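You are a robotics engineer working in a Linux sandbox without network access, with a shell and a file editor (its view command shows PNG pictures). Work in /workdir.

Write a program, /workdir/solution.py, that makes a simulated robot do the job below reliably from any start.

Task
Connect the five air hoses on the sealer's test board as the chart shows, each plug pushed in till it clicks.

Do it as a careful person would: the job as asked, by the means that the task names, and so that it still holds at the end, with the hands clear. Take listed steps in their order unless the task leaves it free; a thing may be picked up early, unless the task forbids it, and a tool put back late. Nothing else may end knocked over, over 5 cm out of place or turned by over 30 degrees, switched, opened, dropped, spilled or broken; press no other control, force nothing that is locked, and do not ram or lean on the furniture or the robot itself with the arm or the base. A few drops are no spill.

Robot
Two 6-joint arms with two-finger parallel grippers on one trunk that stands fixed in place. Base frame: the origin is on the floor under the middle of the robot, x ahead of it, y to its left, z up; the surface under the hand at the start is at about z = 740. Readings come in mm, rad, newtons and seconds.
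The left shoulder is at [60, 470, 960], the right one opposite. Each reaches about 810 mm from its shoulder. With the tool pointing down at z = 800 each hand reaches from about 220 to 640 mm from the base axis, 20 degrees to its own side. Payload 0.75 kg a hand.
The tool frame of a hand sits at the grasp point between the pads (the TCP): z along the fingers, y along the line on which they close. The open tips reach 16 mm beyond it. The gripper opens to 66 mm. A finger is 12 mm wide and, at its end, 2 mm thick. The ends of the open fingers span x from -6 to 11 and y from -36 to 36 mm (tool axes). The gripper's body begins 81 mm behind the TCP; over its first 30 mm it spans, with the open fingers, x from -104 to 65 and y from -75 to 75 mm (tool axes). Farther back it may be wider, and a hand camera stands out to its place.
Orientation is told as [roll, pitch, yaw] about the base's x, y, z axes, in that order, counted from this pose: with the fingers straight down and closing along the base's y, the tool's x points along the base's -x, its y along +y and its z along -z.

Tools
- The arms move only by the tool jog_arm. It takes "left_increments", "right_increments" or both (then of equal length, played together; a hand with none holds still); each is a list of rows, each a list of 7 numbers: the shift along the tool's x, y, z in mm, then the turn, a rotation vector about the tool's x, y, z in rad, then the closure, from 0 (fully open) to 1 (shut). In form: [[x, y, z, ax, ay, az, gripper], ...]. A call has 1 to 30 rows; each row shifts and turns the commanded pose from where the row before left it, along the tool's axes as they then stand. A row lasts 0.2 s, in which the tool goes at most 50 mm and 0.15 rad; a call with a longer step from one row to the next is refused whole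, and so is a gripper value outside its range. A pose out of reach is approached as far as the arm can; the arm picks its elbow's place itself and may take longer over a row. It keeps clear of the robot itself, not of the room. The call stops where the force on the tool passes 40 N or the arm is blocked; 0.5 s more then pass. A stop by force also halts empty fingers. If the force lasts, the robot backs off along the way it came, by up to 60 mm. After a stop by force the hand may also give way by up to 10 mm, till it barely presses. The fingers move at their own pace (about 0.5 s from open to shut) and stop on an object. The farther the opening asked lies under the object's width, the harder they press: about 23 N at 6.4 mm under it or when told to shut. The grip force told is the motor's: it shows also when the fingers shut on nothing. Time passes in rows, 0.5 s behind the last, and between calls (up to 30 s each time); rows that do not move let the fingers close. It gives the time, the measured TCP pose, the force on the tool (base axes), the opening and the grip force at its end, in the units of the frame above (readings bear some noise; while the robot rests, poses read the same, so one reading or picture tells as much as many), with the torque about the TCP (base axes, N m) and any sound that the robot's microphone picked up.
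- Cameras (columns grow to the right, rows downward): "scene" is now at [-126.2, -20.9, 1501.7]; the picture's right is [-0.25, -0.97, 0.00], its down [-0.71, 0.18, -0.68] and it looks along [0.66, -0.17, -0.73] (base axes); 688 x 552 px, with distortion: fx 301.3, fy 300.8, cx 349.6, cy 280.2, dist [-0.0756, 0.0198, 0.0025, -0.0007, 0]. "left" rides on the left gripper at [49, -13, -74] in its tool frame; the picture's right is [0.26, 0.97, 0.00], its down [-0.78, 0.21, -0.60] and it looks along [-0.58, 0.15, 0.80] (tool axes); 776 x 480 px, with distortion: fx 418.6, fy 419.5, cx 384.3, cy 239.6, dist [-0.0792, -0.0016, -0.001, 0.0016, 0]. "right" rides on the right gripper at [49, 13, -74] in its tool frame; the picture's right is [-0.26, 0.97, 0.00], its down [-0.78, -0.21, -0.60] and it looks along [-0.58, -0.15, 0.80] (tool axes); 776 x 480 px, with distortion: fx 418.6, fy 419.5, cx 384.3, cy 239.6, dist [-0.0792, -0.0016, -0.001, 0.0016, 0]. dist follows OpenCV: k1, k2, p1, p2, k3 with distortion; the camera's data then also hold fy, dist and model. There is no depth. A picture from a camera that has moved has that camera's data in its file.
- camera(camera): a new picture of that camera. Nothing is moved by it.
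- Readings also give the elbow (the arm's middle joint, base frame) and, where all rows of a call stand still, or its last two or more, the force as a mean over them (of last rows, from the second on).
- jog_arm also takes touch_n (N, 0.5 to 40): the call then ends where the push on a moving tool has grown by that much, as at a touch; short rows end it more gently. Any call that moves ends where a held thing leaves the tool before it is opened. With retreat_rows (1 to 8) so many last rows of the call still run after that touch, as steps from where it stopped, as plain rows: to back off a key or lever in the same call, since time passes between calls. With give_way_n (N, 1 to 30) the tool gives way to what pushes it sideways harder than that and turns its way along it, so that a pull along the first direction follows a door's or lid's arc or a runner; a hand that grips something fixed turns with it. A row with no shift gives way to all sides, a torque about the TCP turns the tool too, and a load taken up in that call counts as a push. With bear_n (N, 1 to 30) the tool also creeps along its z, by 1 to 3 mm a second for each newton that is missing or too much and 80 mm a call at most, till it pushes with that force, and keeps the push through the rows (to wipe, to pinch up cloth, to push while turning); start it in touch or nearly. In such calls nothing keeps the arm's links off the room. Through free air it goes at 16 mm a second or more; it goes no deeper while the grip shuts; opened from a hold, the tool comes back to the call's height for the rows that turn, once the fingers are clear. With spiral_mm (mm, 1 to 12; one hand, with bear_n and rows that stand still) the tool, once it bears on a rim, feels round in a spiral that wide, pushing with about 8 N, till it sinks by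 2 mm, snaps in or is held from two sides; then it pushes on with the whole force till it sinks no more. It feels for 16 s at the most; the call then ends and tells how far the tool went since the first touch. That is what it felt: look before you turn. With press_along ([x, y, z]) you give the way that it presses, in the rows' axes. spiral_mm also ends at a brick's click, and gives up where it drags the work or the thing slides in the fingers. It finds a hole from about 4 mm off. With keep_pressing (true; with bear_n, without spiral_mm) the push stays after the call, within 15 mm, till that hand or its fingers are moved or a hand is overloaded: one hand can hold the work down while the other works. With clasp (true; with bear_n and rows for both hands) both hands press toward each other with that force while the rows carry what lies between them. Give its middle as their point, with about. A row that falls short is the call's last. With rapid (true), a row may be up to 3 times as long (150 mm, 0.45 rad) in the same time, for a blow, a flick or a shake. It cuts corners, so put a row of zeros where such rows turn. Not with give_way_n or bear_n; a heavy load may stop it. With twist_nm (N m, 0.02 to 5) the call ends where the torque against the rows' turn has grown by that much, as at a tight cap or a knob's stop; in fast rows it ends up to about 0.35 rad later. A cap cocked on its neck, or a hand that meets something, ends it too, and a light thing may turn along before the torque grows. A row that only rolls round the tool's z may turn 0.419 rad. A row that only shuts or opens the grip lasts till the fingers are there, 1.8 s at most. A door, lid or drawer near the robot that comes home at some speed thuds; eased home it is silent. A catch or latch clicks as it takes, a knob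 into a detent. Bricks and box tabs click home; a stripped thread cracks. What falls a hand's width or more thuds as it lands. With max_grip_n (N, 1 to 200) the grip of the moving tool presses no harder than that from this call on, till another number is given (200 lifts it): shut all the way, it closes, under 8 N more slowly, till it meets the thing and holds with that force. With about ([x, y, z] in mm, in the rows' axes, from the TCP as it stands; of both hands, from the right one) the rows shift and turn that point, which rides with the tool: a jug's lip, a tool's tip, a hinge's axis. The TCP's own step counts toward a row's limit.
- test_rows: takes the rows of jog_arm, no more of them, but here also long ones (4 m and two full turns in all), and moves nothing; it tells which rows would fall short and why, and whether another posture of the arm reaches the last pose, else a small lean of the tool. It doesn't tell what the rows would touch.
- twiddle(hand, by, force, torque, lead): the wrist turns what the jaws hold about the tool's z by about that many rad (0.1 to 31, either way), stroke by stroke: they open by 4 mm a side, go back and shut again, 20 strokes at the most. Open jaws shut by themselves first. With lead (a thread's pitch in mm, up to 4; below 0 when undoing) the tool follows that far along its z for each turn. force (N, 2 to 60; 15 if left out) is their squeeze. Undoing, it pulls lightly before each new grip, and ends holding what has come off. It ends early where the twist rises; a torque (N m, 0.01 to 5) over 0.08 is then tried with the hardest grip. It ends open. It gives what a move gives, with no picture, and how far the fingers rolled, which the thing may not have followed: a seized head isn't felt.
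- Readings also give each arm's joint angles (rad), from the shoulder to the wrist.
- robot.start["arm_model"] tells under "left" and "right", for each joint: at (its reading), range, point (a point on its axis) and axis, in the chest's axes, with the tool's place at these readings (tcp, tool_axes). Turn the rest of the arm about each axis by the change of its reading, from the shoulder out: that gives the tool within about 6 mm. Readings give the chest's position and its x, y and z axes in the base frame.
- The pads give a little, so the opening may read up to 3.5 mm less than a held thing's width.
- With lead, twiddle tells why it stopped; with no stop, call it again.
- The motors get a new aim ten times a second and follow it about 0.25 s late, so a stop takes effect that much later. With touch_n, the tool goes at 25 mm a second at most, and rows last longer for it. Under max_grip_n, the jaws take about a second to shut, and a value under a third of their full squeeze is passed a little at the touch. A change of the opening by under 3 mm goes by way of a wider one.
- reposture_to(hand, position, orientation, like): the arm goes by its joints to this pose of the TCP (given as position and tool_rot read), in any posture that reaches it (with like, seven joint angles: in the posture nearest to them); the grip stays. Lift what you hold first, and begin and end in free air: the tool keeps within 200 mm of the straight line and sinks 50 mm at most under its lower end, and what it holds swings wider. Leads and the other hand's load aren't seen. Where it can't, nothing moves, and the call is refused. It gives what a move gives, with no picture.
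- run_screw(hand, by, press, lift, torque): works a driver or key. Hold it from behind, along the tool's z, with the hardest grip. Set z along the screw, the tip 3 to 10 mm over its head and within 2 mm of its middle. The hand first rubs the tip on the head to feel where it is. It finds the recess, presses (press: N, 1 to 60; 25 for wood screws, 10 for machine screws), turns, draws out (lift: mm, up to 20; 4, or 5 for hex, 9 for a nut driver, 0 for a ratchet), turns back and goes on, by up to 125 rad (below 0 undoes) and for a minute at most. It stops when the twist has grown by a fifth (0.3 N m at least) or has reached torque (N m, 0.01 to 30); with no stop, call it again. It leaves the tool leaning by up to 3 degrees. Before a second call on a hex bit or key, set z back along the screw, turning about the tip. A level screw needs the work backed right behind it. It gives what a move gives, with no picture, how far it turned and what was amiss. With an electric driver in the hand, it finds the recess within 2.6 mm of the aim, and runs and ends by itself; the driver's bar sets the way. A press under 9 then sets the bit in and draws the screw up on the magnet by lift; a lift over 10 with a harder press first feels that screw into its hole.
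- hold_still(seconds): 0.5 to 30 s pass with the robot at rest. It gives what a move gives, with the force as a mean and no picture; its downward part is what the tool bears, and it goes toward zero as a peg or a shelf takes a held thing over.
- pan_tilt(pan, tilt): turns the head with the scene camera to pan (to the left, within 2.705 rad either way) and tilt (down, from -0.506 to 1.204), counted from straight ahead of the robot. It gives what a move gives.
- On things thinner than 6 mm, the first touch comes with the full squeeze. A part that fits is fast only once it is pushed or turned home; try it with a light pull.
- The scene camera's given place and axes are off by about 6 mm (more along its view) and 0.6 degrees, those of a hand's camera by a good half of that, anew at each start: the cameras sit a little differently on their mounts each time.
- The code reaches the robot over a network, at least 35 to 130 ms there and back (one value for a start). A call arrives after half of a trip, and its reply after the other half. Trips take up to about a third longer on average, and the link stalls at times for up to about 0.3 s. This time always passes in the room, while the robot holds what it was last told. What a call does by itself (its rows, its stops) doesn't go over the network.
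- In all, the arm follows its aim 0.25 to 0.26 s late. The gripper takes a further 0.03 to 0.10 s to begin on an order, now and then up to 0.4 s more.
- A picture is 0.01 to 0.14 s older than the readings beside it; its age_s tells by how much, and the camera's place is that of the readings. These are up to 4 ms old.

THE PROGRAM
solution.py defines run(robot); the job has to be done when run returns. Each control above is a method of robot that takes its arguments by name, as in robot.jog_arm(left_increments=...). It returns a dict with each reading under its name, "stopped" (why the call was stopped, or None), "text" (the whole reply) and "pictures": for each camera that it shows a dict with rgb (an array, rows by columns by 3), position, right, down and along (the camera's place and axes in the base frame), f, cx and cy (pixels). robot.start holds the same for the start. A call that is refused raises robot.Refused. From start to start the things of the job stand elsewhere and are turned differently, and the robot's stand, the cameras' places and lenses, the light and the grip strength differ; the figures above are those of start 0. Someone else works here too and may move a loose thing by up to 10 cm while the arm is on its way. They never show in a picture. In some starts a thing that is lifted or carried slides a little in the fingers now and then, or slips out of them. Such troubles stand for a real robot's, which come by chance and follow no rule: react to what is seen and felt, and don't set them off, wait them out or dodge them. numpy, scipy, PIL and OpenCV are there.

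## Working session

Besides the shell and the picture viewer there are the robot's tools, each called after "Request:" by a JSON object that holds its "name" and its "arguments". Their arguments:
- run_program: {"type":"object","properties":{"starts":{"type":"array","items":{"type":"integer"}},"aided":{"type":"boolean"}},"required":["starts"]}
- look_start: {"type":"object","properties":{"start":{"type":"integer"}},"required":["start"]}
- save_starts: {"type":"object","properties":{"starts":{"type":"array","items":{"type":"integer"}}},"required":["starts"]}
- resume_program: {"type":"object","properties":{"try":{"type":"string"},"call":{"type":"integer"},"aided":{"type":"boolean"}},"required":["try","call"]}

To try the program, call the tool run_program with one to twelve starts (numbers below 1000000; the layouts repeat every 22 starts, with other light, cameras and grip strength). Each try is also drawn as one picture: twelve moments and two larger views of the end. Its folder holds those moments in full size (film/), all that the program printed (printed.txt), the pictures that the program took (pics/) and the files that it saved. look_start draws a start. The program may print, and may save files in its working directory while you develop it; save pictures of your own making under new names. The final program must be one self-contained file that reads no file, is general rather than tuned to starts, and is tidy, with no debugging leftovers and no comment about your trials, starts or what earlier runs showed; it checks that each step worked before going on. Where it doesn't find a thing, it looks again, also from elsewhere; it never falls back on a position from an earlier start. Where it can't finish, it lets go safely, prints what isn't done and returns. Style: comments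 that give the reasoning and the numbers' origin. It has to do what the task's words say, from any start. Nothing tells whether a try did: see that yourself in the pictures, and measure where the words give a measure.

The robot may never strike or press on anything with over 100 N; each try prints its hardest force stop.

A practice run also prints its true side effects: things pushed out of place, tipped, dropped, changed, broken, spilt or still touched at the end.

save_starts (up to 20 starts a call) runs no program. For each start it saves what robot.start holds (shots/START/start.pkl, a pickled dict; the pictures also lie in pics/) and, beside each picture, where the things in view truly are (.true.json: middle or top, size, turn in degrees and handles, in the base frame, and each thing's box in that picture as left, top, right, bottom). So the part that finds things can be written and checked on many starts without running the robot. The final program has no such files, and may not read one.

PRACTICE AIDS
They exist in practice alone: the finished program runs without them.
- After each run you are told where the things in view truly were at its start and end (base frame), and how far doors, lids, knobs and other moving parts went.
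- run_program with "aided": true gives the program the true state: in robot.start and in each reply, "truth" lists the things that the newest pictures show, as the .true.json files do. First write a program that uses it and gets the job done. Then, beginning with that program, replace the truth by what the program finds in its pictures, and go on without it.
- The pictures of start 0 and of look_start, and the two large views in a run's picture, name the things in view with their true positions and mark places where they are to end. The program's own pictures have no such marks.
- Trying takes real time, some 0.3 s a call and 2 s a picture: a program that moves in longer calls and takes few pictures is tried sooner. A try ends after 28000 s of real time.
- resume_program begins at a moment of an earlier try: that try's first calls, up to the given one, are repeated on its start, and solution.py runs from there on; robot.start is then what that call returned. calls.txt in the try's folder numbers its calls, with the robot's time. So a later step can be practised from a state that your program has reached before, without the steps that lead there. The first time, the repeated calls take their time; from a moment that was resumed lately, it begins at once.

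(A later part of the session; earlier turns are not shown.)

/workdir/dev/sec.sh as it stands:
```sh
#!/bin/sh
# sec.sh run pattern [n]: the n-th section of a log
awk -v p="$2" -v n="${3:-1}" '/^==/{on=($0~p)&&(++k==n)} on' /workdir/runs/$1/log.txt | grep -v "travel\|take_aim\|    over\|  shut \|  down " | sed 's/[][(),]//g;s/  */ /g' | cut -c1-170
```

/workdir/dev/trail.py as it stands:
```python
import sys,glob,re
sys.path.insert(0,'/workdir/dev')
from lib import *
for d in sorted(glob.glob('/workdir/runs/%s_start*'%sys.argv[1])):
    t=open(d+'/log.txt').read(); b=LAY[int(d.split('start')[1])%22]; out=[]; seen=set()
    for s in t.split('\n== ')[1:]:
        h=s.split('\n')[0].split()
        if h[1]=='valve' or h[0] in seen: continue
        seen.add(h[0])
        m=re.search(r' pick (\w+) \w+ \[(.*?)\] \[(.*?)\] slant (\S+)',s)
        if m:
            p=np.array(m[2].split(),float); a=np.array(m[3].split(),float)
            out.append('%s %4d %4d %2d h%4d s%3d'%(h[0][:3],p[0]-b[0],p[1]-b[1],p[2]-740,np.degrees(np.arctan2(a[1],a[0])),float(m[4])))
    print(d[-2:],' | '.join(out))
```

Request:
{"name": "run_program", "arguments": {"starts": [88,89,90,91,92,93,94,95,97,98,99,102]}}

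```text
start 88: the program ran to its end; ended at 673 s after 443 calls; force stops 0; side effects: none; picture: runs/020_start88/film.png
truly, at the start (base frame, mm): black air hose middle [381.0, -165.0, 744.0]; black hose plug middle [376.0, -17.0, 747.0], turned 117.0 degrees; black hose plug middle [386.0, -313.0, 747.0], turned 102.0 degrees; blue air hose middle [338.0, 79.0, 743.0]; blue hose plug middle [357.0, 256.0, 747.0], turned 94.0 degrees; blue hose plug middle [319.0, -98.0, 747.0], turned 117.0 degrees; red air hose middle [295.0, -382.0, 743.0]; red hose plug middle [283.0, -204.0, 747.0], turned 112.0 degrees; red hose plug middle [307.0, -560.0, 747.0], turned 114.0 degrees; yellow air hose middle [288.0, 145.0, 743.0]; yellow hose plug middle [316.0, 321.0, 747.0], turned 105.0 degrees; yellow hose plug middle [260.0, -31.0, 747.0], turned 92.0 degrees; green air hose middle [354.0, -409.0, 743.0]; green hose plug middle [339.0, -232.0, 747.0], turned 109.0 degrees; green hose plug middle [368.0, -587.0, 747.0], turned 112.0 degrees
truly, at the end (base frame, mm): black air hose middle [556.0, -133.0, 875.0]; black hose plug middle [495.0, -130.0, 797.0], turned -2.0 degrees; black hose plug middle [595.0, -160.0, 803.0], turned -118.0 degrees; blue air hose middle [564.0, -7.0, 880.0]; blue hose plug middle [570.0, 50.0, 803.0], turned -20.0 degrees; blue hose plug middle [495.0, -50.0, 797.0], turned 172.0 degrees; red air hose middle [520.0, -14.0, 835.0]; red hose plug middle [495.0, -90.0, 797.0], turned 1.0 degrees; red hose plug middle [570.0, 100.0, 803.0], turned -164.0 degrees; yellow air hose middle [554.0, -262.0, 874.0]; yellow hose plug middle [570.0, -360.0, 803.0], turned 19.0 degrees; yellow hose plug middle [495.0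, -170.0, 797.0], turned -180.0 degrees; green air hose middle [564.0, -251.0, 880.0]; green hose plug middle [495.0, -210.0, 797.0], turned 2.0 degrees; green hose plug middle [570.0, -310.0, 803.0], turned -150.0 degrees
IN P; IN OUT; IN A; IN UP; IN D; IN OPEN; IN B; lay DOWN; IN DOWN; IN C; IN SHUT; All five hoses are connected.
sim 672 real 1123 cpu 77 pics 108

start 89: the program ran to its end; ended at 755 s after 489 calls; force stops 0; side effects: none; picture: runs/020_start89/film.png
truly, at the start (base frame, mm): black air hose middle [340.0, -129.0, 744.0]; black hose plug middle [333.0, 19.0, 747.0], turned 118.0 degrees; black hose plug middle [347.0, -276.0, 747.0], turned 103.0 degrees; blue air hose middle [308.0, 158.0, 743.0]; blue hose plug middle [323.0, 336.0, 747.0], turned 95.0 degrees; blue hose plug middle [292.0, -19.0, 747.0], turned 118.0 degrees; red air hose middle [307.0, -397.0, 743.0]; red hose plug middle [304.0, -219.0, 747.0], turned 109.0 degrees; red hose plug middle [310.0, -575.0, 747.0], turned 111.0 degrees; yellow air hose middle [252.0, 160.0, 743.0]; yellow hose plug middle [275.0, 337.0, 747.0], turned 107.0 degrees; yellow hose plug middle [230.0, -16.0, 747.0], turned 94.0 degrees; green air hose middle [235.0, -295.0, 743.0]; green hose plug middle [257.0, -119.0, 747.0], turned 97.0 degrees
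truly, at the end (base frame, mm): black air hose middle [507.0, -83.0, 874.0]; black hose plug middle [445.0, -80.0, 797.0], turned -4.0 degrees; black hose plug middle [545.0, -110.0, 803.0], turned -122.0 degrees; blue air hose middle [514.0, 45.0, 881.0]; blue hose plug middle [520.0, 100.0, 803.0], turned -7.0 degrees; blue hose plug middle [445.0, 0.0, 797.0], turned 178.0 degrees; red air hose middle [473.0, 36.0, 844.0]; red hose plug middle [520.0, 150.0, 803.0], turned 32.0 degrees; red hose plug middle [445.0, -40.0, 797.0], turned 178.0 degrees; yellow air hose middle [502.0, -207.0, 866.0]; yellow hose plug middle [520.0, -310.0, 803.0], turned 98.0 degrees; yellow hose plug middle [445.0, -120.0, 797.0], turned 152.0 degrees; green air hose middle [519.0, -206.0, 875.0]; green hose plug middle [445.0, -160.0, 797.0], turned 17.0 degrees; green hose plug middle [520.0, -260.0, 803.0], turned 143.0 degrees
IN P; IN OUT; IN A; IN UP; IN D; IN OPEN; IN B; lay DOWN; IN DOWN; re C; IN C; IN SHUT; All five hoses are connected.
sim 755 real 1239 cpu 98 pics 124

start 90: the program ran to its end; ended at 700 s after 456 calls; force stops 0; side effects: none; picture: runs/020_start90/film.png
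truly, at the start (base frame, mm): black air hose middle [381.0, -53.0, 744.0]; black hose plug middle [389.0, 95.0, 747.0], turned 112.0 degrees; black hose plug middle [372.0, -201.0, 747.0], turned 97.0 degrees; blue air hose middle [328.0, 119.0, 743.0]; blue hose plug middle [338.0, 297.0, 747.0], turned 96.0 degrees; blue hose plug middle [318.0, -58.0, 747.0], turned 120.0 degrees; red air hose middle [289.0, -312.0, 743.0]; red hose plug middle [298.0, -134.0, 747.0], turned 105.0 degrees; red hose plug middle [281.0, -490.0, 747.0], turned 107.0 degrees; yellow air hose middle [386.0, 165.0, 743.0]; yellow hose plug middle [412.0, 341.0, 747.0], turned 105.0 degrees; yellow hose plug middle [359.0, -11.0, 747.0], turned 93.0 degrees; green air hose middle [347.0, -285.0, 743.0]; green hose plug middle [350.0, -107.0, 747.0], turned 103.0 degrees; green hose plug middle [344.0, -463.0, 747.0], turned 106.0 degrees
truly, at the end (base frame, mm): black air hose middle [556.0, -63.0, 858.0]; black hose plug middle [595.0, -110.0, 803.0], turned 149.0 degrees; black hose plug middle [495.0, -80.0, 797.0], turned -180.0 degrees; blue air hose middle [549.0, 59.0, 889.0]; blue hose plug middle [570.0, 100.0, 803.0], turned 33.0 degrees; blue hose plug middle [495.0, 0.0, 797.0], turned -177.0 degrees; red air hose middle [522.0, 34.0, 842.0]; red hose plug middle [570.0, 150.0, 803.0], turned 73.0 degrees; red hose plug middle [495.0, -40.0, 797.0], turned 179.0 degrees; yellow air hose middle [557.0, -208.0, 871.0]; yellow hose plug middle [570.0, -310.0, 803.0], turned 17.0 degrees; yellow hose plug middle [495.0, -120.0, 797.0], turned 179.0 degrees; green air hose middle [567.0, -203.0, 877.0]; green hose plug middle [495.0, -160.0, 797.0], turned -3.0 degrees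; green hose plug middle [570.0, -260.0, 803.0], turned 164.0 degrees
IN P; IN OUT; IN A; IN UP; IN D; IN OPEN; IN B; lay DOWN; IN DOWN; re C; IN C; IN SHUT; All five hoses are connected.
sim 699 real 1182 cpu 80 pics 112

start 91: the program ran to its end; ended at 721 s after 497 calls; force stops 0; side effects: none; picture: runs/020_start91/film.png
truly, at the start (base frame, mm): black air hose middle [340.0, 88.0, 744.0]; black hose plug middle [356.0, 235.0, 747.0], turned 109.0 degrees; black hose plug middle [324.0, -59.0, 747.0], turned 94.0 degrees; blue air hose middle [284.0, 217.0, 743.0]; blue hose plug middle [293.0, 395.0, 747.0], turned 97.0 degrees; blue hose plug middle [276.0, 40.0, 747.0], turned 120.0 degrees; red air hose middle [304.0, -298.0, 743.0]; red hose plug middle [233.0, -134.0, 747.0], turned 165.0 degrees; red hose plug middle [365.0, -465.0, 747.0], turned 142.0 degrees; yellow air hose middle [230.0, 213.0, 743.0]; yellow hose plug middle [228.0, 391.0, 747.0], turned 114.0 degrees; yellow hose plug middle [231.0, 35.0, 747.0], turned 102.0 degrees; green air hose middle [258.0, -215.0, 743.0]; green hose plug middle [249.0, -37.0, 747.0], turned 109.0 degrees; green hose plug middle [265.0, -393.0, 747.0], turned 109.0 degrees; air line chart middle [711.0, 122.0, 873.0], turned -88.0 degrees
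truly, at the end (base frame, mm): black air hose middle [505.0, 12.0, 877.0]; black hose plug middle [545.0, -10.0, 803.0], turned 48.0 degrees; black hose plug middle [445.0, 20.0, 797.0], turned 180.0 degrees; blue air hose middle [512.0, 145.0, 882.0]; blue hose plug middle [520.0, 200.0, 803.0], turned -20.0 degrees; blue hose plug middle [445.0, 100.0, 797.0], turned -176.0 degrees; red air hose middle [471.0, 137.0, 835.0]; red hose plug middle [520.0, 250.0, 803.0], turned -149.0 degrees; red hose plug middle [445.0, 60.0, 797.0], turned 61.0 degrees; yellow air hose middle [507.0, -107.0, 871.0]; yellow hose plug middle [520.0, -210.0, 803.0], turned 36.0 degrees; yellow hose plug middle [445.0, -20.0, 797.0], turned 172.0 degrees; green air hose middle [517.0, -102.0, 877.0]; green hose plug middle [445.0, -60.0, 797.0], turned 14.0 degrees; green hose plug middle [520.0, -160.0, 803.0], turned -178.0 degrees
IN P; IN OUT; IN A; IN UP; IN D; IN OPEN; IN B; lay DOWN; IN DOWN; re C; IN C; IN SHUT; All five hoses are connected.
sim 720 real 1159 cpu 81 pics 117

start 92: the program ran to its end; ended at 672 s after 444 calls; force stops 0; side effects: none; picture: runs/020_start92/film.png
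truly, at the start (base frame, mm): black air hose middle [391.0, -66.0, 744.0]; black hose plug middle [408.0, 81.0, 747.0], turned 108.0 degrees; black hose plug middle [373.0, -213.0, 747.0], turned 93.0 degrees; blue air hose middle [379.0, 178.0, 743.0]; blue hose plug middle [379.0, 356.0, 747.0], turned 100.0 degrees; blue hose plug middle [379.0, 0.0, 747.0], turned 123.0 degrees; red air hose middle [268.0, -297.0, 743.0]; red hose plug middle [258.0, -120.0, 747.0], turned 111.0 degrees; red hose plug middle [278.0, -475.0, 747.0], turned 113.0 degrees; yellow air hose middle [315.0, 117.0, 743.0]; yellow hose plug middle [293.0, 294.0, 747.0], turned 121.0 degrees; yellow hose plug middle [336.0, -59.0, 747.0], turned 108.0 degrees; green air hose middle [324.0, -204.0, 743.0]; green hose plug middle [301.0, -28.0, 747.0], turned 112.0 degrees; green hose plug middle [348.0, -380.0, 747.0], turned 114.0 degrees
truly, at the end (base frame, mm): black air hose middle [553.0, -73.0, 871.0]; black hose plug middle [595.0, -110.0, 803.0], turned 131.0 degrees; black hose plug middle [495.0, -80.0, 797.0], turned 177.0 degrees; blue air hose middle [561.0, 47.0, 882.0]; blue hose plug middle [570.0, 100.0, 803.0], turned -4.0 degrees; blue hose plug middle [495.0, 0.0, 797.0], turned 180.0 degrees; red air hose middle [522.0, 37.0, 835.0]; red hose plug middle [570.0, 150.0, 803.0], turned 69.0 degrees; red hose plug middle [495.0, -40.0, 797.0], turned -178.0 degrees; yellow air hose middle [556.0, -210.0, 873.0]; yellow hose plug middle [570.0, -310.0, 803.0], turned 6.0 degrees; yellow hose plug middle [495.0, -120.0, 797.0], turned -177.0 degrees; green air hose middle [565.0, -202.0, 879.0]; green hose plug middle [495.0, -160.0, 797.0], turned 1.0 degrees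; green hose plug middle [570.0, -260.0, 803.0], turned -157.0 degrees
IN P; IN OUT; IN A; IN UP; IN D; IN OPEN; IN B; lay DOWN; IN DOWN; IN C; IN SHUT; All five hoses are connected.
sim 672 real 1082 cpu 79 pics 109

start 93: the program ran to its end; ended at 737 s after 469 calls; force stops 0; side effects: none; picture: runs/020_start93/film.png
truly, at the start (base frame, mm): black air hose middle [380.0, -47.0, 745.0]; black hose plug middle [352.0, 98.0, 752.0], turned 18.0 degrees; black hose plug middle [398.0, -194.0, 747.0], turned 140.0 degrees; blue air hose middle [402.0, 200.0, 743.0]; blue hose plug middle [442.0, 372.0, 747.0], turned -11.0 degrees; blue hose plug middle [314.0, 53.0, 748.0], turned 125.0 degrees; red air hose middle [372.0, -225.0, 743.0]; red hose plug middle [346.0, -49.0, 747.0], turned 116.0 degrees; red hose plug middle [399.0, -401.0, 747.0], turned 118.0 degrees; yellow air hose middle [287.0, 87.0, 743.0]; yellow hose plug middle [304.0, 264.0, 747.0], turned 109.0 degrees; yellow hose plug middle [270.0, -90.0, 747.0], turned 96.0 degrees; green air hose middle [347.0, -303.0, 743.0]; green hose plug middle [311.0, -129.0, 747.0], turned 116.0 degrees; green hose plug middle [383.0, -477.0, 747.0], turned 118.0 degrees
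truly, at the end (base frame, mm): black air hose middle [555.0, -63.0, 859.0]; black hose plug middle [595.0, -110.0, 803.0], turned 147.0 degrees; black hose plug middle [495.0, -79.0, 797.0], turned 177.0 degrees; blue air hose middle [561.0, 28.0, 877.0]; blue hose plug middle [495.0, 0.0, 797.0], turned 58.0 degrees; blue hose plug middle [570.0, 100.0, 803.0], turned 86.0 degrees; red air hose middle [521.0, 39.0, 832.0]; red hose plug middle [571.0, 150.0, 803.0], turned 87.0 degrees; red hose plug middle [495.0, -40.0, 797.0], turned 176.0 degrees; yellow air hose middle [558.0, -207.0, 870.0]; yellow hose plug middle [571.0, -310.0, 803.0], turned 29.0 degrees; yellow hose plug middle [495.0, -120.0, 797.0], turned 179.0 degrees; green air hose middle [567.0, -199.0, 876.0]; green hose plug middle [495.0, -160.0, 797.0], turned -1.0 degrees; green hose plug middle [570.0, -260.0, 803.0], turned -177.0 degrees
IN P; IN OUT; M A; lay A; IN A; IN UP; IN D; IN OPEN; IN B; lay DOWN; re DOWN; IN DOWN; IN C; IN SHUT; All five hoses are connected.
sim 736 real 1170 cpu 78 pics 114

start 94: the program ran to its end; ended at 678 s after 438 calls; force stops 0; side effects: none; picture: runs/020_start94/film.png
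truly, at the start (base frame, mm): black air hose middle [337.0, 51.0, 744.0]; black hose plug middle [335.0, 199.0, 747.0], turned 116.0 degrees; black hose plug middle [339.0, -97.0, 747.0], turned 101.0 degrees; blue air hose middle [302.0, 266.0, 743.0]; blue hose plug middle [300.0, 444.0, 747.0], turned 100.0 degrees; blue hose plug middle [304.0, 88.0, 747.0], turned 124.0 degrees; red air hose middle [225.0, -235.0, 743.0]; red hose plug middle [218.0, -57.0, 747.0], turned 110.0 degrees; red hose plug middle [232.0, -413.0, 747.0], turned 112.0 degrees; yellow air hose middle [240.0, 268.0, 743.0]; yellow hose plug middle [233.0, 445.0, 747.0], turned 116.0 degrees; yellow hose plug middle [246.0, 90.0, 747.0], turned 104.0 degrees; green air hose middle [307.0, -222.0, 743.0]; green hose plug middle [266.0, -49.0, 747.0], turned 117.0 degrees; green hose plug middle [348.0, -396.0, 747.0], turned 120.0 degrees
truly, at the end (base frame, mm): black air hose middle [506.0, 27.0, 870.0]; black hose plug middle [545.0, -10.0, 803.0], turned 117.0 degrees; black hose plug middle [444.0, 20.0, 797.0], turned 177.0 degrees; blue air hose middle [516.0, 143.0, 877.0]; blue hose plug middle [520.0, 200.0, 803.0], turned -25.0 degrees; blue hose plug middle [445.0, 100.0, 797.0], turned -178.0 degrees; red air hose middle [507.0, 147.0, 871.0]; red hose plug middle [445.0, 60.0, 797.0], turned 18.0 degrees; red hose plug middle [520.0, 250.0, 803.0], turned 138.0 degrees; yellow air hose middle [506.0, -108.0, 872.0]; yellow hose plug middle [520.0, -210.0, 803.0], turned 38.0 degrees; yellow hose plug middle [445.0, -20.0, 797.0], turned 161.0 degrees; green air hose middle [515.0, -103.0, 878.0]; green hose plug middle [445.0, -60.0, 797.0], turned 1.0 degrees;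 green hose plug middle [520.0, -160.0, 803.0], turned 179.0 degrees
IN P; IN OUT; IN A; IN UP; IN D; IN OPEN; re B; IN B; IN DOWN; re C; IN C; IN SHUT; All five hoses are connected.
sim 678 real 1119 cpu 74 pics 106

start 95: the program ran to its end; ended at 662 s after 441 calls; force stops 0; side effects: none; picture: runs/020_start95/film.png
truly, at the start (base frame, mm): black air hose middle [340.0, 21.0, 744.0]; black hose plug middle [334.0, 169.0, 747.0], turned 118.0 degrees; black hose plug middle [346.0, -127.0, 747.0], turned 102.0 degrees; blue air hose middle [310.0, 284.0, 743.0]; blue hose plug middle [330.0, 461.0, 747.0], turned 93.0 degrees; blue hose plug middle [290.0, 107.0, 747.0], turned 116.0 degrees; red air hose middle [259.0, -231.0, 743.0]; red hose plug middle [235.0, -54.0, 747.0], turned 116.0 degrees; red hose plug middle [282.0, -407.0, 747.0], turned 117.0 degrees; yellow air hose middle [241.0, 228.0, 743.0]; yellow hose plug middle [244.0, 406.0, 747.0], turned 113.0 degrees; yellow hose plug middle [237.0, 50.0, 747.0], turned 100.0 degrees; green air hose middle [284.0, -142.0, 743.0]; green hose plug middle [315.0, 33.0, 747.0], turned 81.0 degrees; green hose plug middle [251.0, -317.0, 747.0], turned -168.0 degrees; air line chart middle [740.0, 67.0, 873.0], turned -95.0 degrees
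truly, at the end (base frame, mm): black air hose middle [506.0, 87.0, 858.0]; black hose plug middle [545.0, 40.0, 803.0], turned 159.0 degrees; black hose plug middle [445.0, 70.0, 797.0], turned -169.0 degrees; blue air hose middle [520.0, 191.0, 875.0]; blue hose plug middle [521.0, 250.0, 803.0], turned -16.0 degrees; blue hose plug middle [445.0, 150.0, 797.0], turned 176.0 degrees; red air hose middle [509.0, 196.0, 870.0]; red hose plug middle [445.0, 110.0, 797.0], turned 18.0 degrees; red hose plug middle [520.0, 300.0, 803.0], turned 127.0 degrees; yellow air hose middle [502.0, -59.0, 875.0]; yellow hose plug middle [519.0, -160.0, 803.0], turned 22.0 degrees; yellow hose plug middle [445.0, 30.0, 797.0], turned 162.0 degrees; green air hose middle [512.0, -56.0, 882.0]; green hose plug middle [445.0, -10.0, 797.0], turned 2.0 degrees; green hose plug middle [520.0, -110.0, 803.0], turned 175.0 degrees
IN P; IN OUT; IN A; IN UP; IN D; IN OPEN; re B; IN B; IN DOWN; re C; IN C; IN SHUT; All five hoses are connected.
sim 661 real 1063 cpu 74 pics 106

start 97: the program ran to its end; ended at 692 s after 463 calls; force stops 0; side effects: none; picture: runs/020_start97/film.png
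truly, at the start (base frame, mm): black air hose middle [320.0, -9.0, 744.0]; black hose plug middle [327.0, 139.0, 747.0], turned -3.0 degrees; black hose plug middle [301.0, -155.0, 747.0], turned 171.0 degrees; blue air hose middle [327.0, 200.0, 743.0]; blue hose plug middle [357.0, 375.0, 747.0], turned 89.0 degrees; blue hose plug middle [298.0, 24.0, 747.0], turned 115.0 degrees; red air hose middle [229.0, -237.0, 743.0]; red hose plug middle [235.0, -59.0, 747.0], turned 94.0 degrees; red hose plug middle [221.0, -415.0, 747.0], turned 108.0 degrees; yellow air hose middle [257.0, 262.0, 743.0]; yellow hose plug middle [286.0, 438.0, 747.0], turned 104.0 degrees; yellow hose plug middle [228.0, 86.0, 747.0], turned 92.0 degrees; green air hose middle [325.0, -221.0, 750.0]; green hose plug middle [257.0, -57.0, 748.0], turned -145.0 degrees; green hose plug middle [367.0, -393.0, 747.0], turned 7.0 degrees; air line chart middle [756.0, -128.0, 873.0], turned -91.0 degrees
truly, at the end (base frame, mm): black air hose middle [507.0, -29.0, 873.0]; black hose plug middle [445.0, -30.0, 797.0], turned 36.0 degrees; black hose plug middle [545.0, -60.0, 803.0], turned -123.0 degrees; blue air hose middle [500.0, 70.0, 869.0]; blue hose plug middle [520.0, 150.0, 803.0], turned -8.0 degrees; blue hose plug middle [445.0, 50.0, 797.0], turned -173.0 degrees; red air hose middle [504.0, 96.0, 873.0]; red hose plug middle [445.0, 10.0, 797.0], turned 16.0 degrees; red hose plug middle [520.0, 200.0, 803.0], turned 110.0 degrees; yellow air hose middle [478.0, -148.0, 844.0]; yellow hose plug middle [445.0, -70.0, 797.0], turned -13.0 degrees; yellow hose plug middle [520.0, -260.0, 803.0], turned 160.0 degrees; green air hose middle [519.0, -137.0, 867.0]; green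 hose plug middle [520.0, -210.0, 803.0], turned 47.0 degrees; green hose plug middle [445.0, -110.0, 797.0], turned -126.0 degrees
IN P; IN OUT; IN A; M UP; IN UP; IN D; IN OPEN; re B; IN B; IN DOWN; IN C; IN SHUT; All five hoses are connected.
sim 692 real 1129 cpu 97 pics 118

start 98: the program ran to its end; ended at 689 s after 450 calls; force stops 0; side effects: none; picture: runs/020_start98/film.png
truly, at the start (base frame, mm): black air hose middle [344.0, -85.0, 744.0]; black hose plug middle [348.0, 63.0, 747.0], turned 113.0 degrees; black hose plug middle [339.0, -233.0, 747.0], turned 98.0 degrees; blue air hose middle [299.0, 263.0, 745.0]; blue hose plug middle [292.0, 441.0, 747.0], turned 3.0 degrees; blue hose plug middle [295.0, 85.0, 747.0], turned 178.0 degrees; red air hose middle [233.0, -279.0, 743.0]; red hose plug middle [219.0, -102.0, 747.0], turned 113.0 degrees; red hose plug middle [249.0, -456.0, 747.0], turned 115.0 degrees; yellow air hose middle [290.0, 244.0, 743.0]; yellow hose plug middle [339.0, 415.0, 747.0], turned 117.0 degrees; yellow hose plug middle [239.0, 74.0, 747.0], turned 99.0 degrees; green air hose middle [305.0, -227.0, 743.0]; green hose plug middle [284.0, -50.0, 747.0], turned 111.0 degrees; green hose plug middle [326.0, -403.0, 747.0], turned 114.0 degrees
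truly, at the end (base frame, mm): black air hose middle [517.0, -33.0, 866.0]; black hose plug middle [445.0, -30.0, 797.0], turned -2.0 degrees; black hose plug middle [545.0, -60.0, 803.0], turned -141.0 degrees; blue air hose middle [516.0, 96.0, 877.0]; blue hose plug middle [520.0, 150.0, 803.0], turned 34.0 degrees; blue hose plug middle [445.0, 50.0, 797.0], turned 145.0 degrees; red air hose middle [506.0, 96.0, 871.0]; red hose plug middle [445.0, 10.0, 797.0], turned 35.0 degrees; red hose plug middle [520.0, 200.0, 803.0], turned 106.0 degrees; yellow air hose middle [506.0, -155.0, 872.0]; yellow hose plug middle [520.0, -260.0, 803.0], turned 54.0 degrees; yellow hose plug middle [445.0, -70.0, 797.0], turned 162.0 degrees; green air hose middle [515.0, -153.0, 879.0]; green hose plug middle [445.0, -110.0, 797.0], turned 1.0 degrees; green hose plug middle [520.0, -210.0, 803.0], turned 175.0 degrees
IN P; re OUT; IN OUT; IN A; IN UP; IN D; IN OPEN; re B; IN B; IN DOWN; re C; IN C; IN SHUT; All five hoses are connected.
sim 688 real 1109 cpu 78 pics 109

start 99: the program ran to its end; ended at 676 s after 472 calls; force stops 0; side effects: none; picture: runs/020_start99/film.png
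truly, at the start (base frame, mm): black air hose middle [335.0, -231.0, 744.0]; black hose plug middle [351.0, -84.0, 747.0], turned 109.0 degrees; black hose plug middle [318.0, -378.0, 747.0], turned 67.0 degrees; blue air hose middle [312.0, 111.0, 743.0]; blue hose plug middle [326.0, 288.0, 747.0], turned 95.0 degrees; blue hose plug middle [296.0, -67.0, 747.0], turned 118.0 degrees; red air hose middle [308.0, -421.0, 743.0]; red hose plug middle [256.0, -251.0, 747.0], turned 125.0 degrees; red hose plug middle [361.0, -591.0, 747.0], turned 127.0 degrees; yellow air hose middle [239.0, 36.0, 743.0]; yellow hose plug middle [268.0, 211.0, 747.0], turned 104.0 degrees; green air hose middle [368.0, -435.0, 744.0]; green hose plug middle [307.0, -268.0, 747.0], turned -75.0 degrees; green hose plug middle [433.0, -601.0, 747.0], turned 125.0 degrees
truly, at the end (base frame, mm): black air hose middle [507.0, -132.0, 874.0]; black hose plug middle [445.0, -130.0, 797.0], turned 2.0 degrees; black hose plug middle [545.0, -160.0, 803.0], turned -117.0 degrees; blue air hose middle [512.0, -4.0, 882.0]; blue hose plug middle [520.0, 50.0, 803.0], turned -11.0 degrees; blue hose plug middle [445.0, -50.0, 797.0], turned 179.0 degrees; red air hose middle [470.0, -14.0, 834.0]; red hose plug middle [445.0, -90.0, 797.0], turned -2.0 degrees; red hose plug middle [520.0, 100.0, 803.0], turned -147.0 degrees; yellow air hose middle [509.0, -256.0, 870.0]; yellow hose plug middle [520.0, -360.0, 803.0], turned 53.0 degrees; yellow hose plug middle [445.0, -170.0, 797.0], turned 162.0 degrees; green air hose middle [517.0, -253.0, 876.0]; green hose plug middle [445.0, -210.0, 797.0], turned -3.0 degrees; green hose plug middle [520.0, -310.0, 803.0], turned -162.0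 degrees
IN P; IN OUT; IN A; IN UP; IN D; IN OPEN; IN B; lay DOWN; IN DOWN; re C; IN C; IN SHUT; All five hoses are connected.
sim 675 real 1081 cpu 77 pics 114

start 102: the program ran to its end; ended at 700 s after 448 calls; force stops 0; side effects: none; picture: runs/020_start102/film.png
truly, at the start (base frame, mm): black air hose middle [397.0, -66.0, 744.0]; black hose plug middle [386.0, 82.0, 747.0], turned 119.0 degrees; black hose plug middle [408.0, -213.0, 747.0], turned 104.0 degrees; blue air hose middle [327.0, 171.0, 743.0]; blue hose plug middle [321.0, 348.0, 747.0], turned 102.0 degrees; blue hose plug middle [333.0, -7.0, 747.0], turned 125.0 degrees; red air hose middle [275.0, -353.0, 743.0]; red hose plug middle [282.0, -175.0, 747.0], turned 106.0 degrees; red hose plug middle [269.0, -531.0, 747.0], turned 108.0 degrees; yellow air hose middle [292.0, 156.0, 743.0]; yellow hose plug middle [282.0, 334.0, 747.0], turned 117.0 degrees; yellow hose plug middle [302.0, -22.0, 747.0], turned 105.0 degrees; green air hose middle [350.0, -304.0, 743.0]; green hose plug middle [342.0, -126.0, 747.0], turned 107.0 degrees; green hose plug middle [358.0, -482.0, 747.0], turned 109.0 degrees
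truly, at the end (base frame, mm): black air hose middle [553.0, -73.0, 871.0]; black hose plug middle [595.0, -110.0, 803.0], turned 132.0 degrees; black hose plug middle [495.0, -80.0, 797.0], turned -179.0 degrees; blue air hose middle [566.0, 43.0, 878.0]; blue hose plug middle [570.0, 100.0, 803.0], turned 1.0 degrees; blue hose plug middle [495.0, 0.0, 797.0], turned -179.0 degrees; red air hose middle [520.0, 39.0, 833.0]; red hose plug middle [570.0, 150.0, 803.0], turned 54.0 degrees; red hose plug middle [495.0, -40.0, 797.0], turned 177.0 degrees; yellow air hose middle [556.0, -211.0, 873.0]; yellow hose plug middle [571.0, -310.0, 803.0], turned -2.0 degrees; yellow hose plug middle [495.0, -120.0, 797.0], turned 178.0 degrees; green air hose middle [564.0, -203.0, 879.0]; green hose plug middle [495.0, -160.0, 797.0], turned 3.0 degrees; green hose plug middle [570.0, -260.0, 803.0], turned 171.0 degrees
IN P; IN OUT; IN A; IN UP; IN D; IN OPEN; IN B; lay DOWN; re DOWN; IN DOWN; IN C; IN SHUT; All five hoses are connected.
sim 700 real 1079 cpu 75 pics 108
```

```bash
cd /workdir; grep -H 'MISHAP\|note \|MISS' runs/020_*/log.txt | cut -c1-200; grep -B12 -A6 MISHAP runs/020_start97/log.txt | grep -v travel | cut -c1-150; echo; python dev/trail.py 020; grep -h '^ top' runs/020_*/log.txt | cut -c1-70 | awk 'NR%5==2' 
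```

```text
runs/020_start88/log.txt:   MISS depth 2.64
runs/020_start89/log.txt:   MISS depth -0.09
runs/020_start90/log.txt:   note 582.8 ["left hand out of reach, approached as far as the arm can: row 21 (row 21: the arm can't take that pose from this posture; short by 12.0 mm and 0.052 rad)"]
runs/020_start91/log.txt:   MISS depth 0.04
runs/020_start91/log.txt:   MISS depth 0.28
runs/020_start91/log.txt:   MISS depth 0.03
runs/020_start93/log.txt:MISHAP another hose has come along
runs/020_start97/log.txt:MISHAP the hand has no room at the plug
runs/020_start99/log.txt:   MISS depth 0.35
    push [ -0.4  -0.3 -12.4] 8.31 12.3 snap
    stop [ -0.3  -0.3 -12.4]
    pull 0.35
IN valve A d048
== blue kicker UP 255.6
  d049 search [262. 262.] [(([327., 208., 748.]), ([-0.8,  0.6, -0.1]), (0.71))]
 pick left blue [327.3 208.  747.7] [-0.8  0.6 -0.1] slant 57.0 lean 0.0 along -2 24.0 cost 1.22
   d050 plug 0.71 True [326.3 208.4 748.7] [-45.8  34.2  -3.6]
   d051 close 0.69 True [327.2 208.5 748.4] [-46.   34.1   0.3]
M kicker UP
MISHAP the hand has no room at the plug
  d052 search [338. 188.] [(([327., 208., 747.]), ([-0.8,  0.6, -0. ]), (0.73))]
  d053 search [300. 150.] [(([327., 208., 746.]), ([-0.8,  0.6, -0. ]), (0.72))]
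  d054 search [375. 300.] []

02 bla -107 -153  9 h-147 s 57 | blu  -67  364  9 h 108 s 57 | gre  -92 -344 14 h-119 s 57 | red -165 -165  6 h-143 s 90 | yel -153 -249  7 h-143 s 57
88 bla -112 -180 11 h-139 s 57 | blu -207  258  8 h 156 s 57 | gre -181 -279  6 h-143 s 57 | red -112 -217  7 h-113 s 90 | yel -111 -285  8 h-122 s 57
89 bla -100 -194 12 h-135 s 57 | blu -181  272  8 h 143 s 57 | gre -168 -327  9 h-130 s 57 | red -149 -184  6 h-143 s 90 | yel -106 -273  8 h-113 s 57
90 bla -144 -131  8 h-147 s 57 | blu -291  154  6 h-180 s 57 | gre -112 -329 10 h-122 s 57 | red -175 -158  6 h-135 s 90 | yel -163 -234  8 h-150 s 57
91 bla -141 -166  7 h-147 s 57 | blu -162  316  7 h 135 s 57 | gre -184 -277  7 h-143 s 57 | red -156 -165  5 h-135 s 90 | yel -149 -237  7 h-147 s 57
92 bla -117 -150 10 h-156 s 57 | blu -203  275  8 h 150 s 57 | gre -162 -304  7 h-135 s 57 | red -176 -166  7 h-143 s 90 | yel -161 -240  8 h-147 s 57
93 bla -101 -162 11 h-156 s 57 | blu -153  277  9 h 163 s 57 | gre  -28 -356 14 h-113 s 65 | red -160 -169  7 h-135 s 90 | yel -118 -274  6 h-135 s 65
94 bla -121 -152  8 h-156 s 57 | blu -187  289  7 h 143 s 57 | gre -110 -323  7 h-122 s 57 | red -166  245  7 h 150 s 57 | yel -163 -231  6 h-150 s 57
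95 bla -119 -158  7 h-150 s 57 | blu -172  278  7 h 143 s 57 | gre -157 -297  8 h-143 s 57 | red -172  220  8 h 156 s 57 | yel -149 -249  9 h-147 s 57
97 bla -140 -160  7 h-156 s 65 | blu -154  238  7 h 143 s 57 | gre -145 -286  5 h-135 s 57 | red -159  238  6 h 143 s 65 | yel -174  168  7 h 135 s 65
98 bla -152 -167 11 h-139 s 57 | blu -181  289  9 h 143 s 57 | gre  -69 -349 12 h-113 s 57 | red -148  240  8 h 150 s 57 | yel -144 -221  8 h-156 s 65
99 bla -112 -196  9 h-139 s 57 | blu -191  276  8 h 143 s 57 | gre -202 -281  8 h-147 s 57 | red -171 -192  8 h-135 s 65 | yel -165 -232  5 h-156 s 65
 top [ 322.3  174.5 1067.1] [ 0. -1.] [325.1 253.2 786. ] {'yellow'} s
 top [ 319.1  118.  1065.1] [ 0. -1.] [317.  200.1 786. ] set() set() 
 top [ 278.9  159.6 1068.8] [-0. -1.] [277.8 239.7 786. ] set() set() 
 top [ 314.5  175.3 1067.8] [ 0. -1.] [314.5 253.9 786. ] set() set() 
 top [ 268.6  272.2 1070.4] [-0. -1.] [270.8 351.6 786. ] set() set() 
 top [ 315.4  166.2 1066.7] [ 0. -1.] [313.7 246.2 786. ] set() set() 
 top [ 331.1  160.9 1066.7] [ 0. -1.] [330.4 240.4 786. ] {'yellow'} {
 top [ 301.8  -89.2 1009. ] [-0.  1.] [ 301.9 -169.3  786. ] set() set
 top [ 312.7  -49.8 1004.9] [-0.  1.] [ 310.9 -130.1  786. ] set() {'r
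 top [ 298.1 -149.  1008.2] [-0.  1.] [ 298.  -229.9  786. ] {'blue'} 
 top [ 316.2 -147.  1006.5] [-0.  1.] [ 316.7 -226.9  786. ] set() set
 top [ 297.5 -255.8 1011.6] [0. 1.] [ 298.5 -333.6  786. ] set() set()
```

View /workdir/runs/020_start97/film.png

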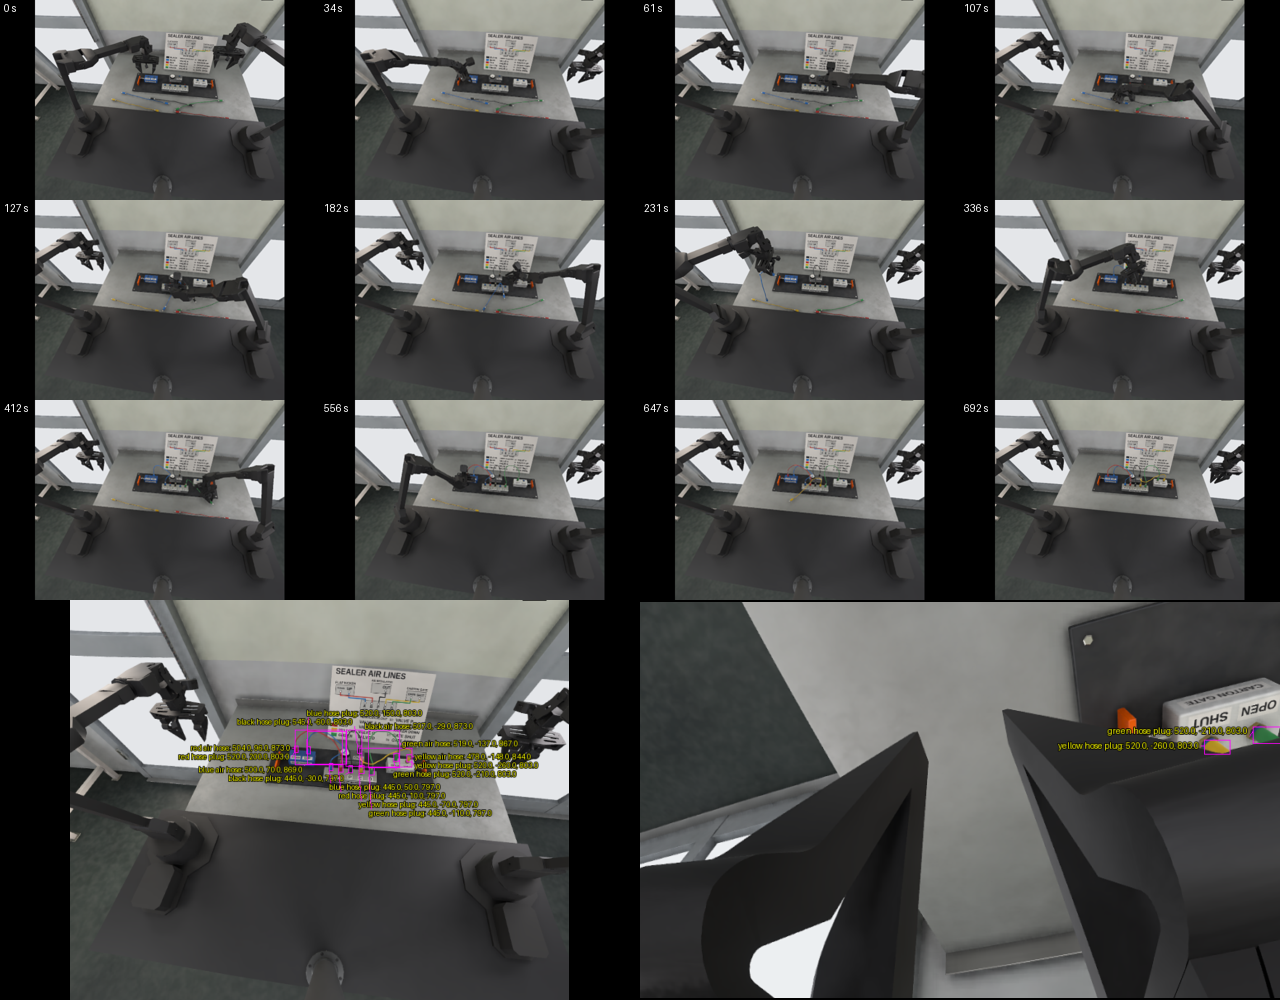

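```bash
cd /workdir; python dev/trail.py 017; grep -B2 -A5 'out of reach' runs/020_start90/log.txt | cut -c1-140; sh dev/sec.sh 020_start90 'blue valve' | grep -v 'push\|over' | cut -c1-170;  sh dev/sec.sh 020_start91 'valve\|kicker\|gate\|regul' | grep -B9 'MISS' | grep -v 'over' | cut -c1-130 | head -60
```

```text
56 bla -115 -161  9 h-150 s 57 | blu  -50  357 10 h  96 s 57 | gre -184 -268  6 h-150 s 57 | red -168  233  8 h 150 s 57 | yel -168 -224  8 h-156 s 57
57 bla -133 -153  8 h-161 s 57 | blu -195  252  8 h 156 s 57 | gre -136 -342  5 h-119 s 57 | red -254   -1  6 h 161 s 57 | yel -180 -227  8 h-156 s 57
58 bla -130 -164  6 h-156 s 57 | blu  -60  343 12 h  96 s 57 | gre -191 -305  7 h-143 s 57 | red -188 -183  7 h-143 s 90 | yel -180 -249  5 h-147 s 57
59 bla -114 -168  9 h-147 s 57 | blu -210  240  8 h 156 s 57 | gre  -10 -346 11 h -84 s108 | red -172  244  6 h 143 s 57 | yel -174 -240  8 h-156 s 57
60 bla -154 -154 11 h-147 s 57 | blu -140  288  8 h 143 s 65 | gre -150 -203  6 h-156 s 57 | red -167 -170  7 h-143 s 90 | yel -168 -235  7 h-150 s 57
61 bla -106 -176  8 h-139 s 57 | blu -110  330  7 h 122 s 57 | gre -131 -335  7 h-126 s 57 | red -165 -147  7 h-143 s 90 | yel -147 -235  6 h-147 s 65
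62 bla -107 -180 10 h-143 s 57 | blu -136  310  7 h 135 s 57 | gre -177 -315  6 h-135 s 57 | red -169 -160  8 h-147 s 65 | yel -174 -235  7 h-150 s 57
63 bla -125 -156  6 h-156 s 57 | blu  -54  361 11 h  90 s 57 | gre -173 -247  7 h-143 s 57 | red -155  274  6 h 135 s 57 | yel -175 -226  9 h-150 s 57
64 bla -151 -151 10 h-147 s 57 | blu  -48  356 10 h  83 s 57 | gre -108 -321 11 h-126 s 57 | red -122 -208  7 h-113 s 90 | yel -157 -243  8 h-143 s 57
65 bla -109 -161 13 h-156 s 57 | blu -173  261  6 h 147 s 57 | gre   -9 -330 14 h -90 s 90 | red -181 -175  8 h-143 s 65 | yel -170 -243  6 h-143 s 57
72 bla -143 -170  7 h-143 s 90 | blu -126  332  9 h 126 s 73 | gre  -42 -345  9 h-108 s 57 | red -181  237  6 h 156 s 57 | yel -178 -227  9 h-150 s 57
74 bla -100 -159 10 h-143 s 65 | blu  -48  372 12 h  96 s 57 | gre    2 -317 15 h -84 s 73 | red -103 -198  8 h-113 s108 | yel -168 -215  6 h-150 s 57
  d094 search [316. -80.] [(([352.,  -6., 749.]), ([-0.1, -1. , -0.1]), (0.72))]
 pick right yellow [351.7  -5.5 749. ] [-0.1 -1.  -0.1] slant 73.0 lean 10.0 along -2 24.0 cost 3.19
   note 582.8 ["left hand out of reach, approached as far as the arm can: row 21 (row 21: the arm can't take that pose from this posture; sh
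take_aim left True [ -0.7 -15.8  -7.6 -30.1   1.8  27.3]
  travel left 15 [ -0. -12. 113.  -0.  79.  -0.] lag [-1.  7. -4.  0.  0. -4.]
take_aim left True [ -1.4 -16.   -7.   -0.    1.5   2.8]
  travel right 20 [ 62.  50.  58. -13.  81. -16.] lag [  0.  10. -17.  -1.   4.  -3.]
   d095 plug 0.71 True [352.1  -5.1 746.6] [ -7.5 -56.8   0.4]
== blue valve A 190.1
 d037 search 316. -80. 311. -54. 748. -0. -1. 0. 0.78
 pick left blue 310.8 -53.5 747.7 -0. -1. 0. slant 57.0 lean 0.0 along -2 24.0 cost 1.09
 d038 plug 0.69 True 310.7 -52.2 748.3 -2.3 -57.2 1.6
 d039 close 0.67 True 311.1 -51.9 748.2 -2.4 -57.2 1.4
 d040 held 0.74 True w 12.6 7.5 -0. 13.1 56.1
 firm 12.6 7.32 -4.11
 d041 held 0.76 True w 12.6 7.9 -0.1 12.3 59.09
 top 314.5 175.3 1067.8 0. -1. 314.5 253.9 786. set set d042
 firm 12.6 7.9 -4.09
 carry valve A 0.0 0.55
 d043 board 0.62 215 0.2 0. -0. -0.2 0.7 0. 
 d043 held 0.76 True w 12.6 7.6 -0. 13.1 56.19
 firm 12.6 7.44 -4.17
 firm 12.6 7.44 -4.17
 d044 board 0.58 208 0.1 -0. -0. 0.2 0.1 -0.4
 d044 held 0.73 True w 12.6 7.5 0. 13.2 55.46
 try -1.1 0
 stop 0.4 -0.1 -12.4
 pull 0.02
IN valve A d045awk: warning: escape sequence `\|' treated as plain `|'
```

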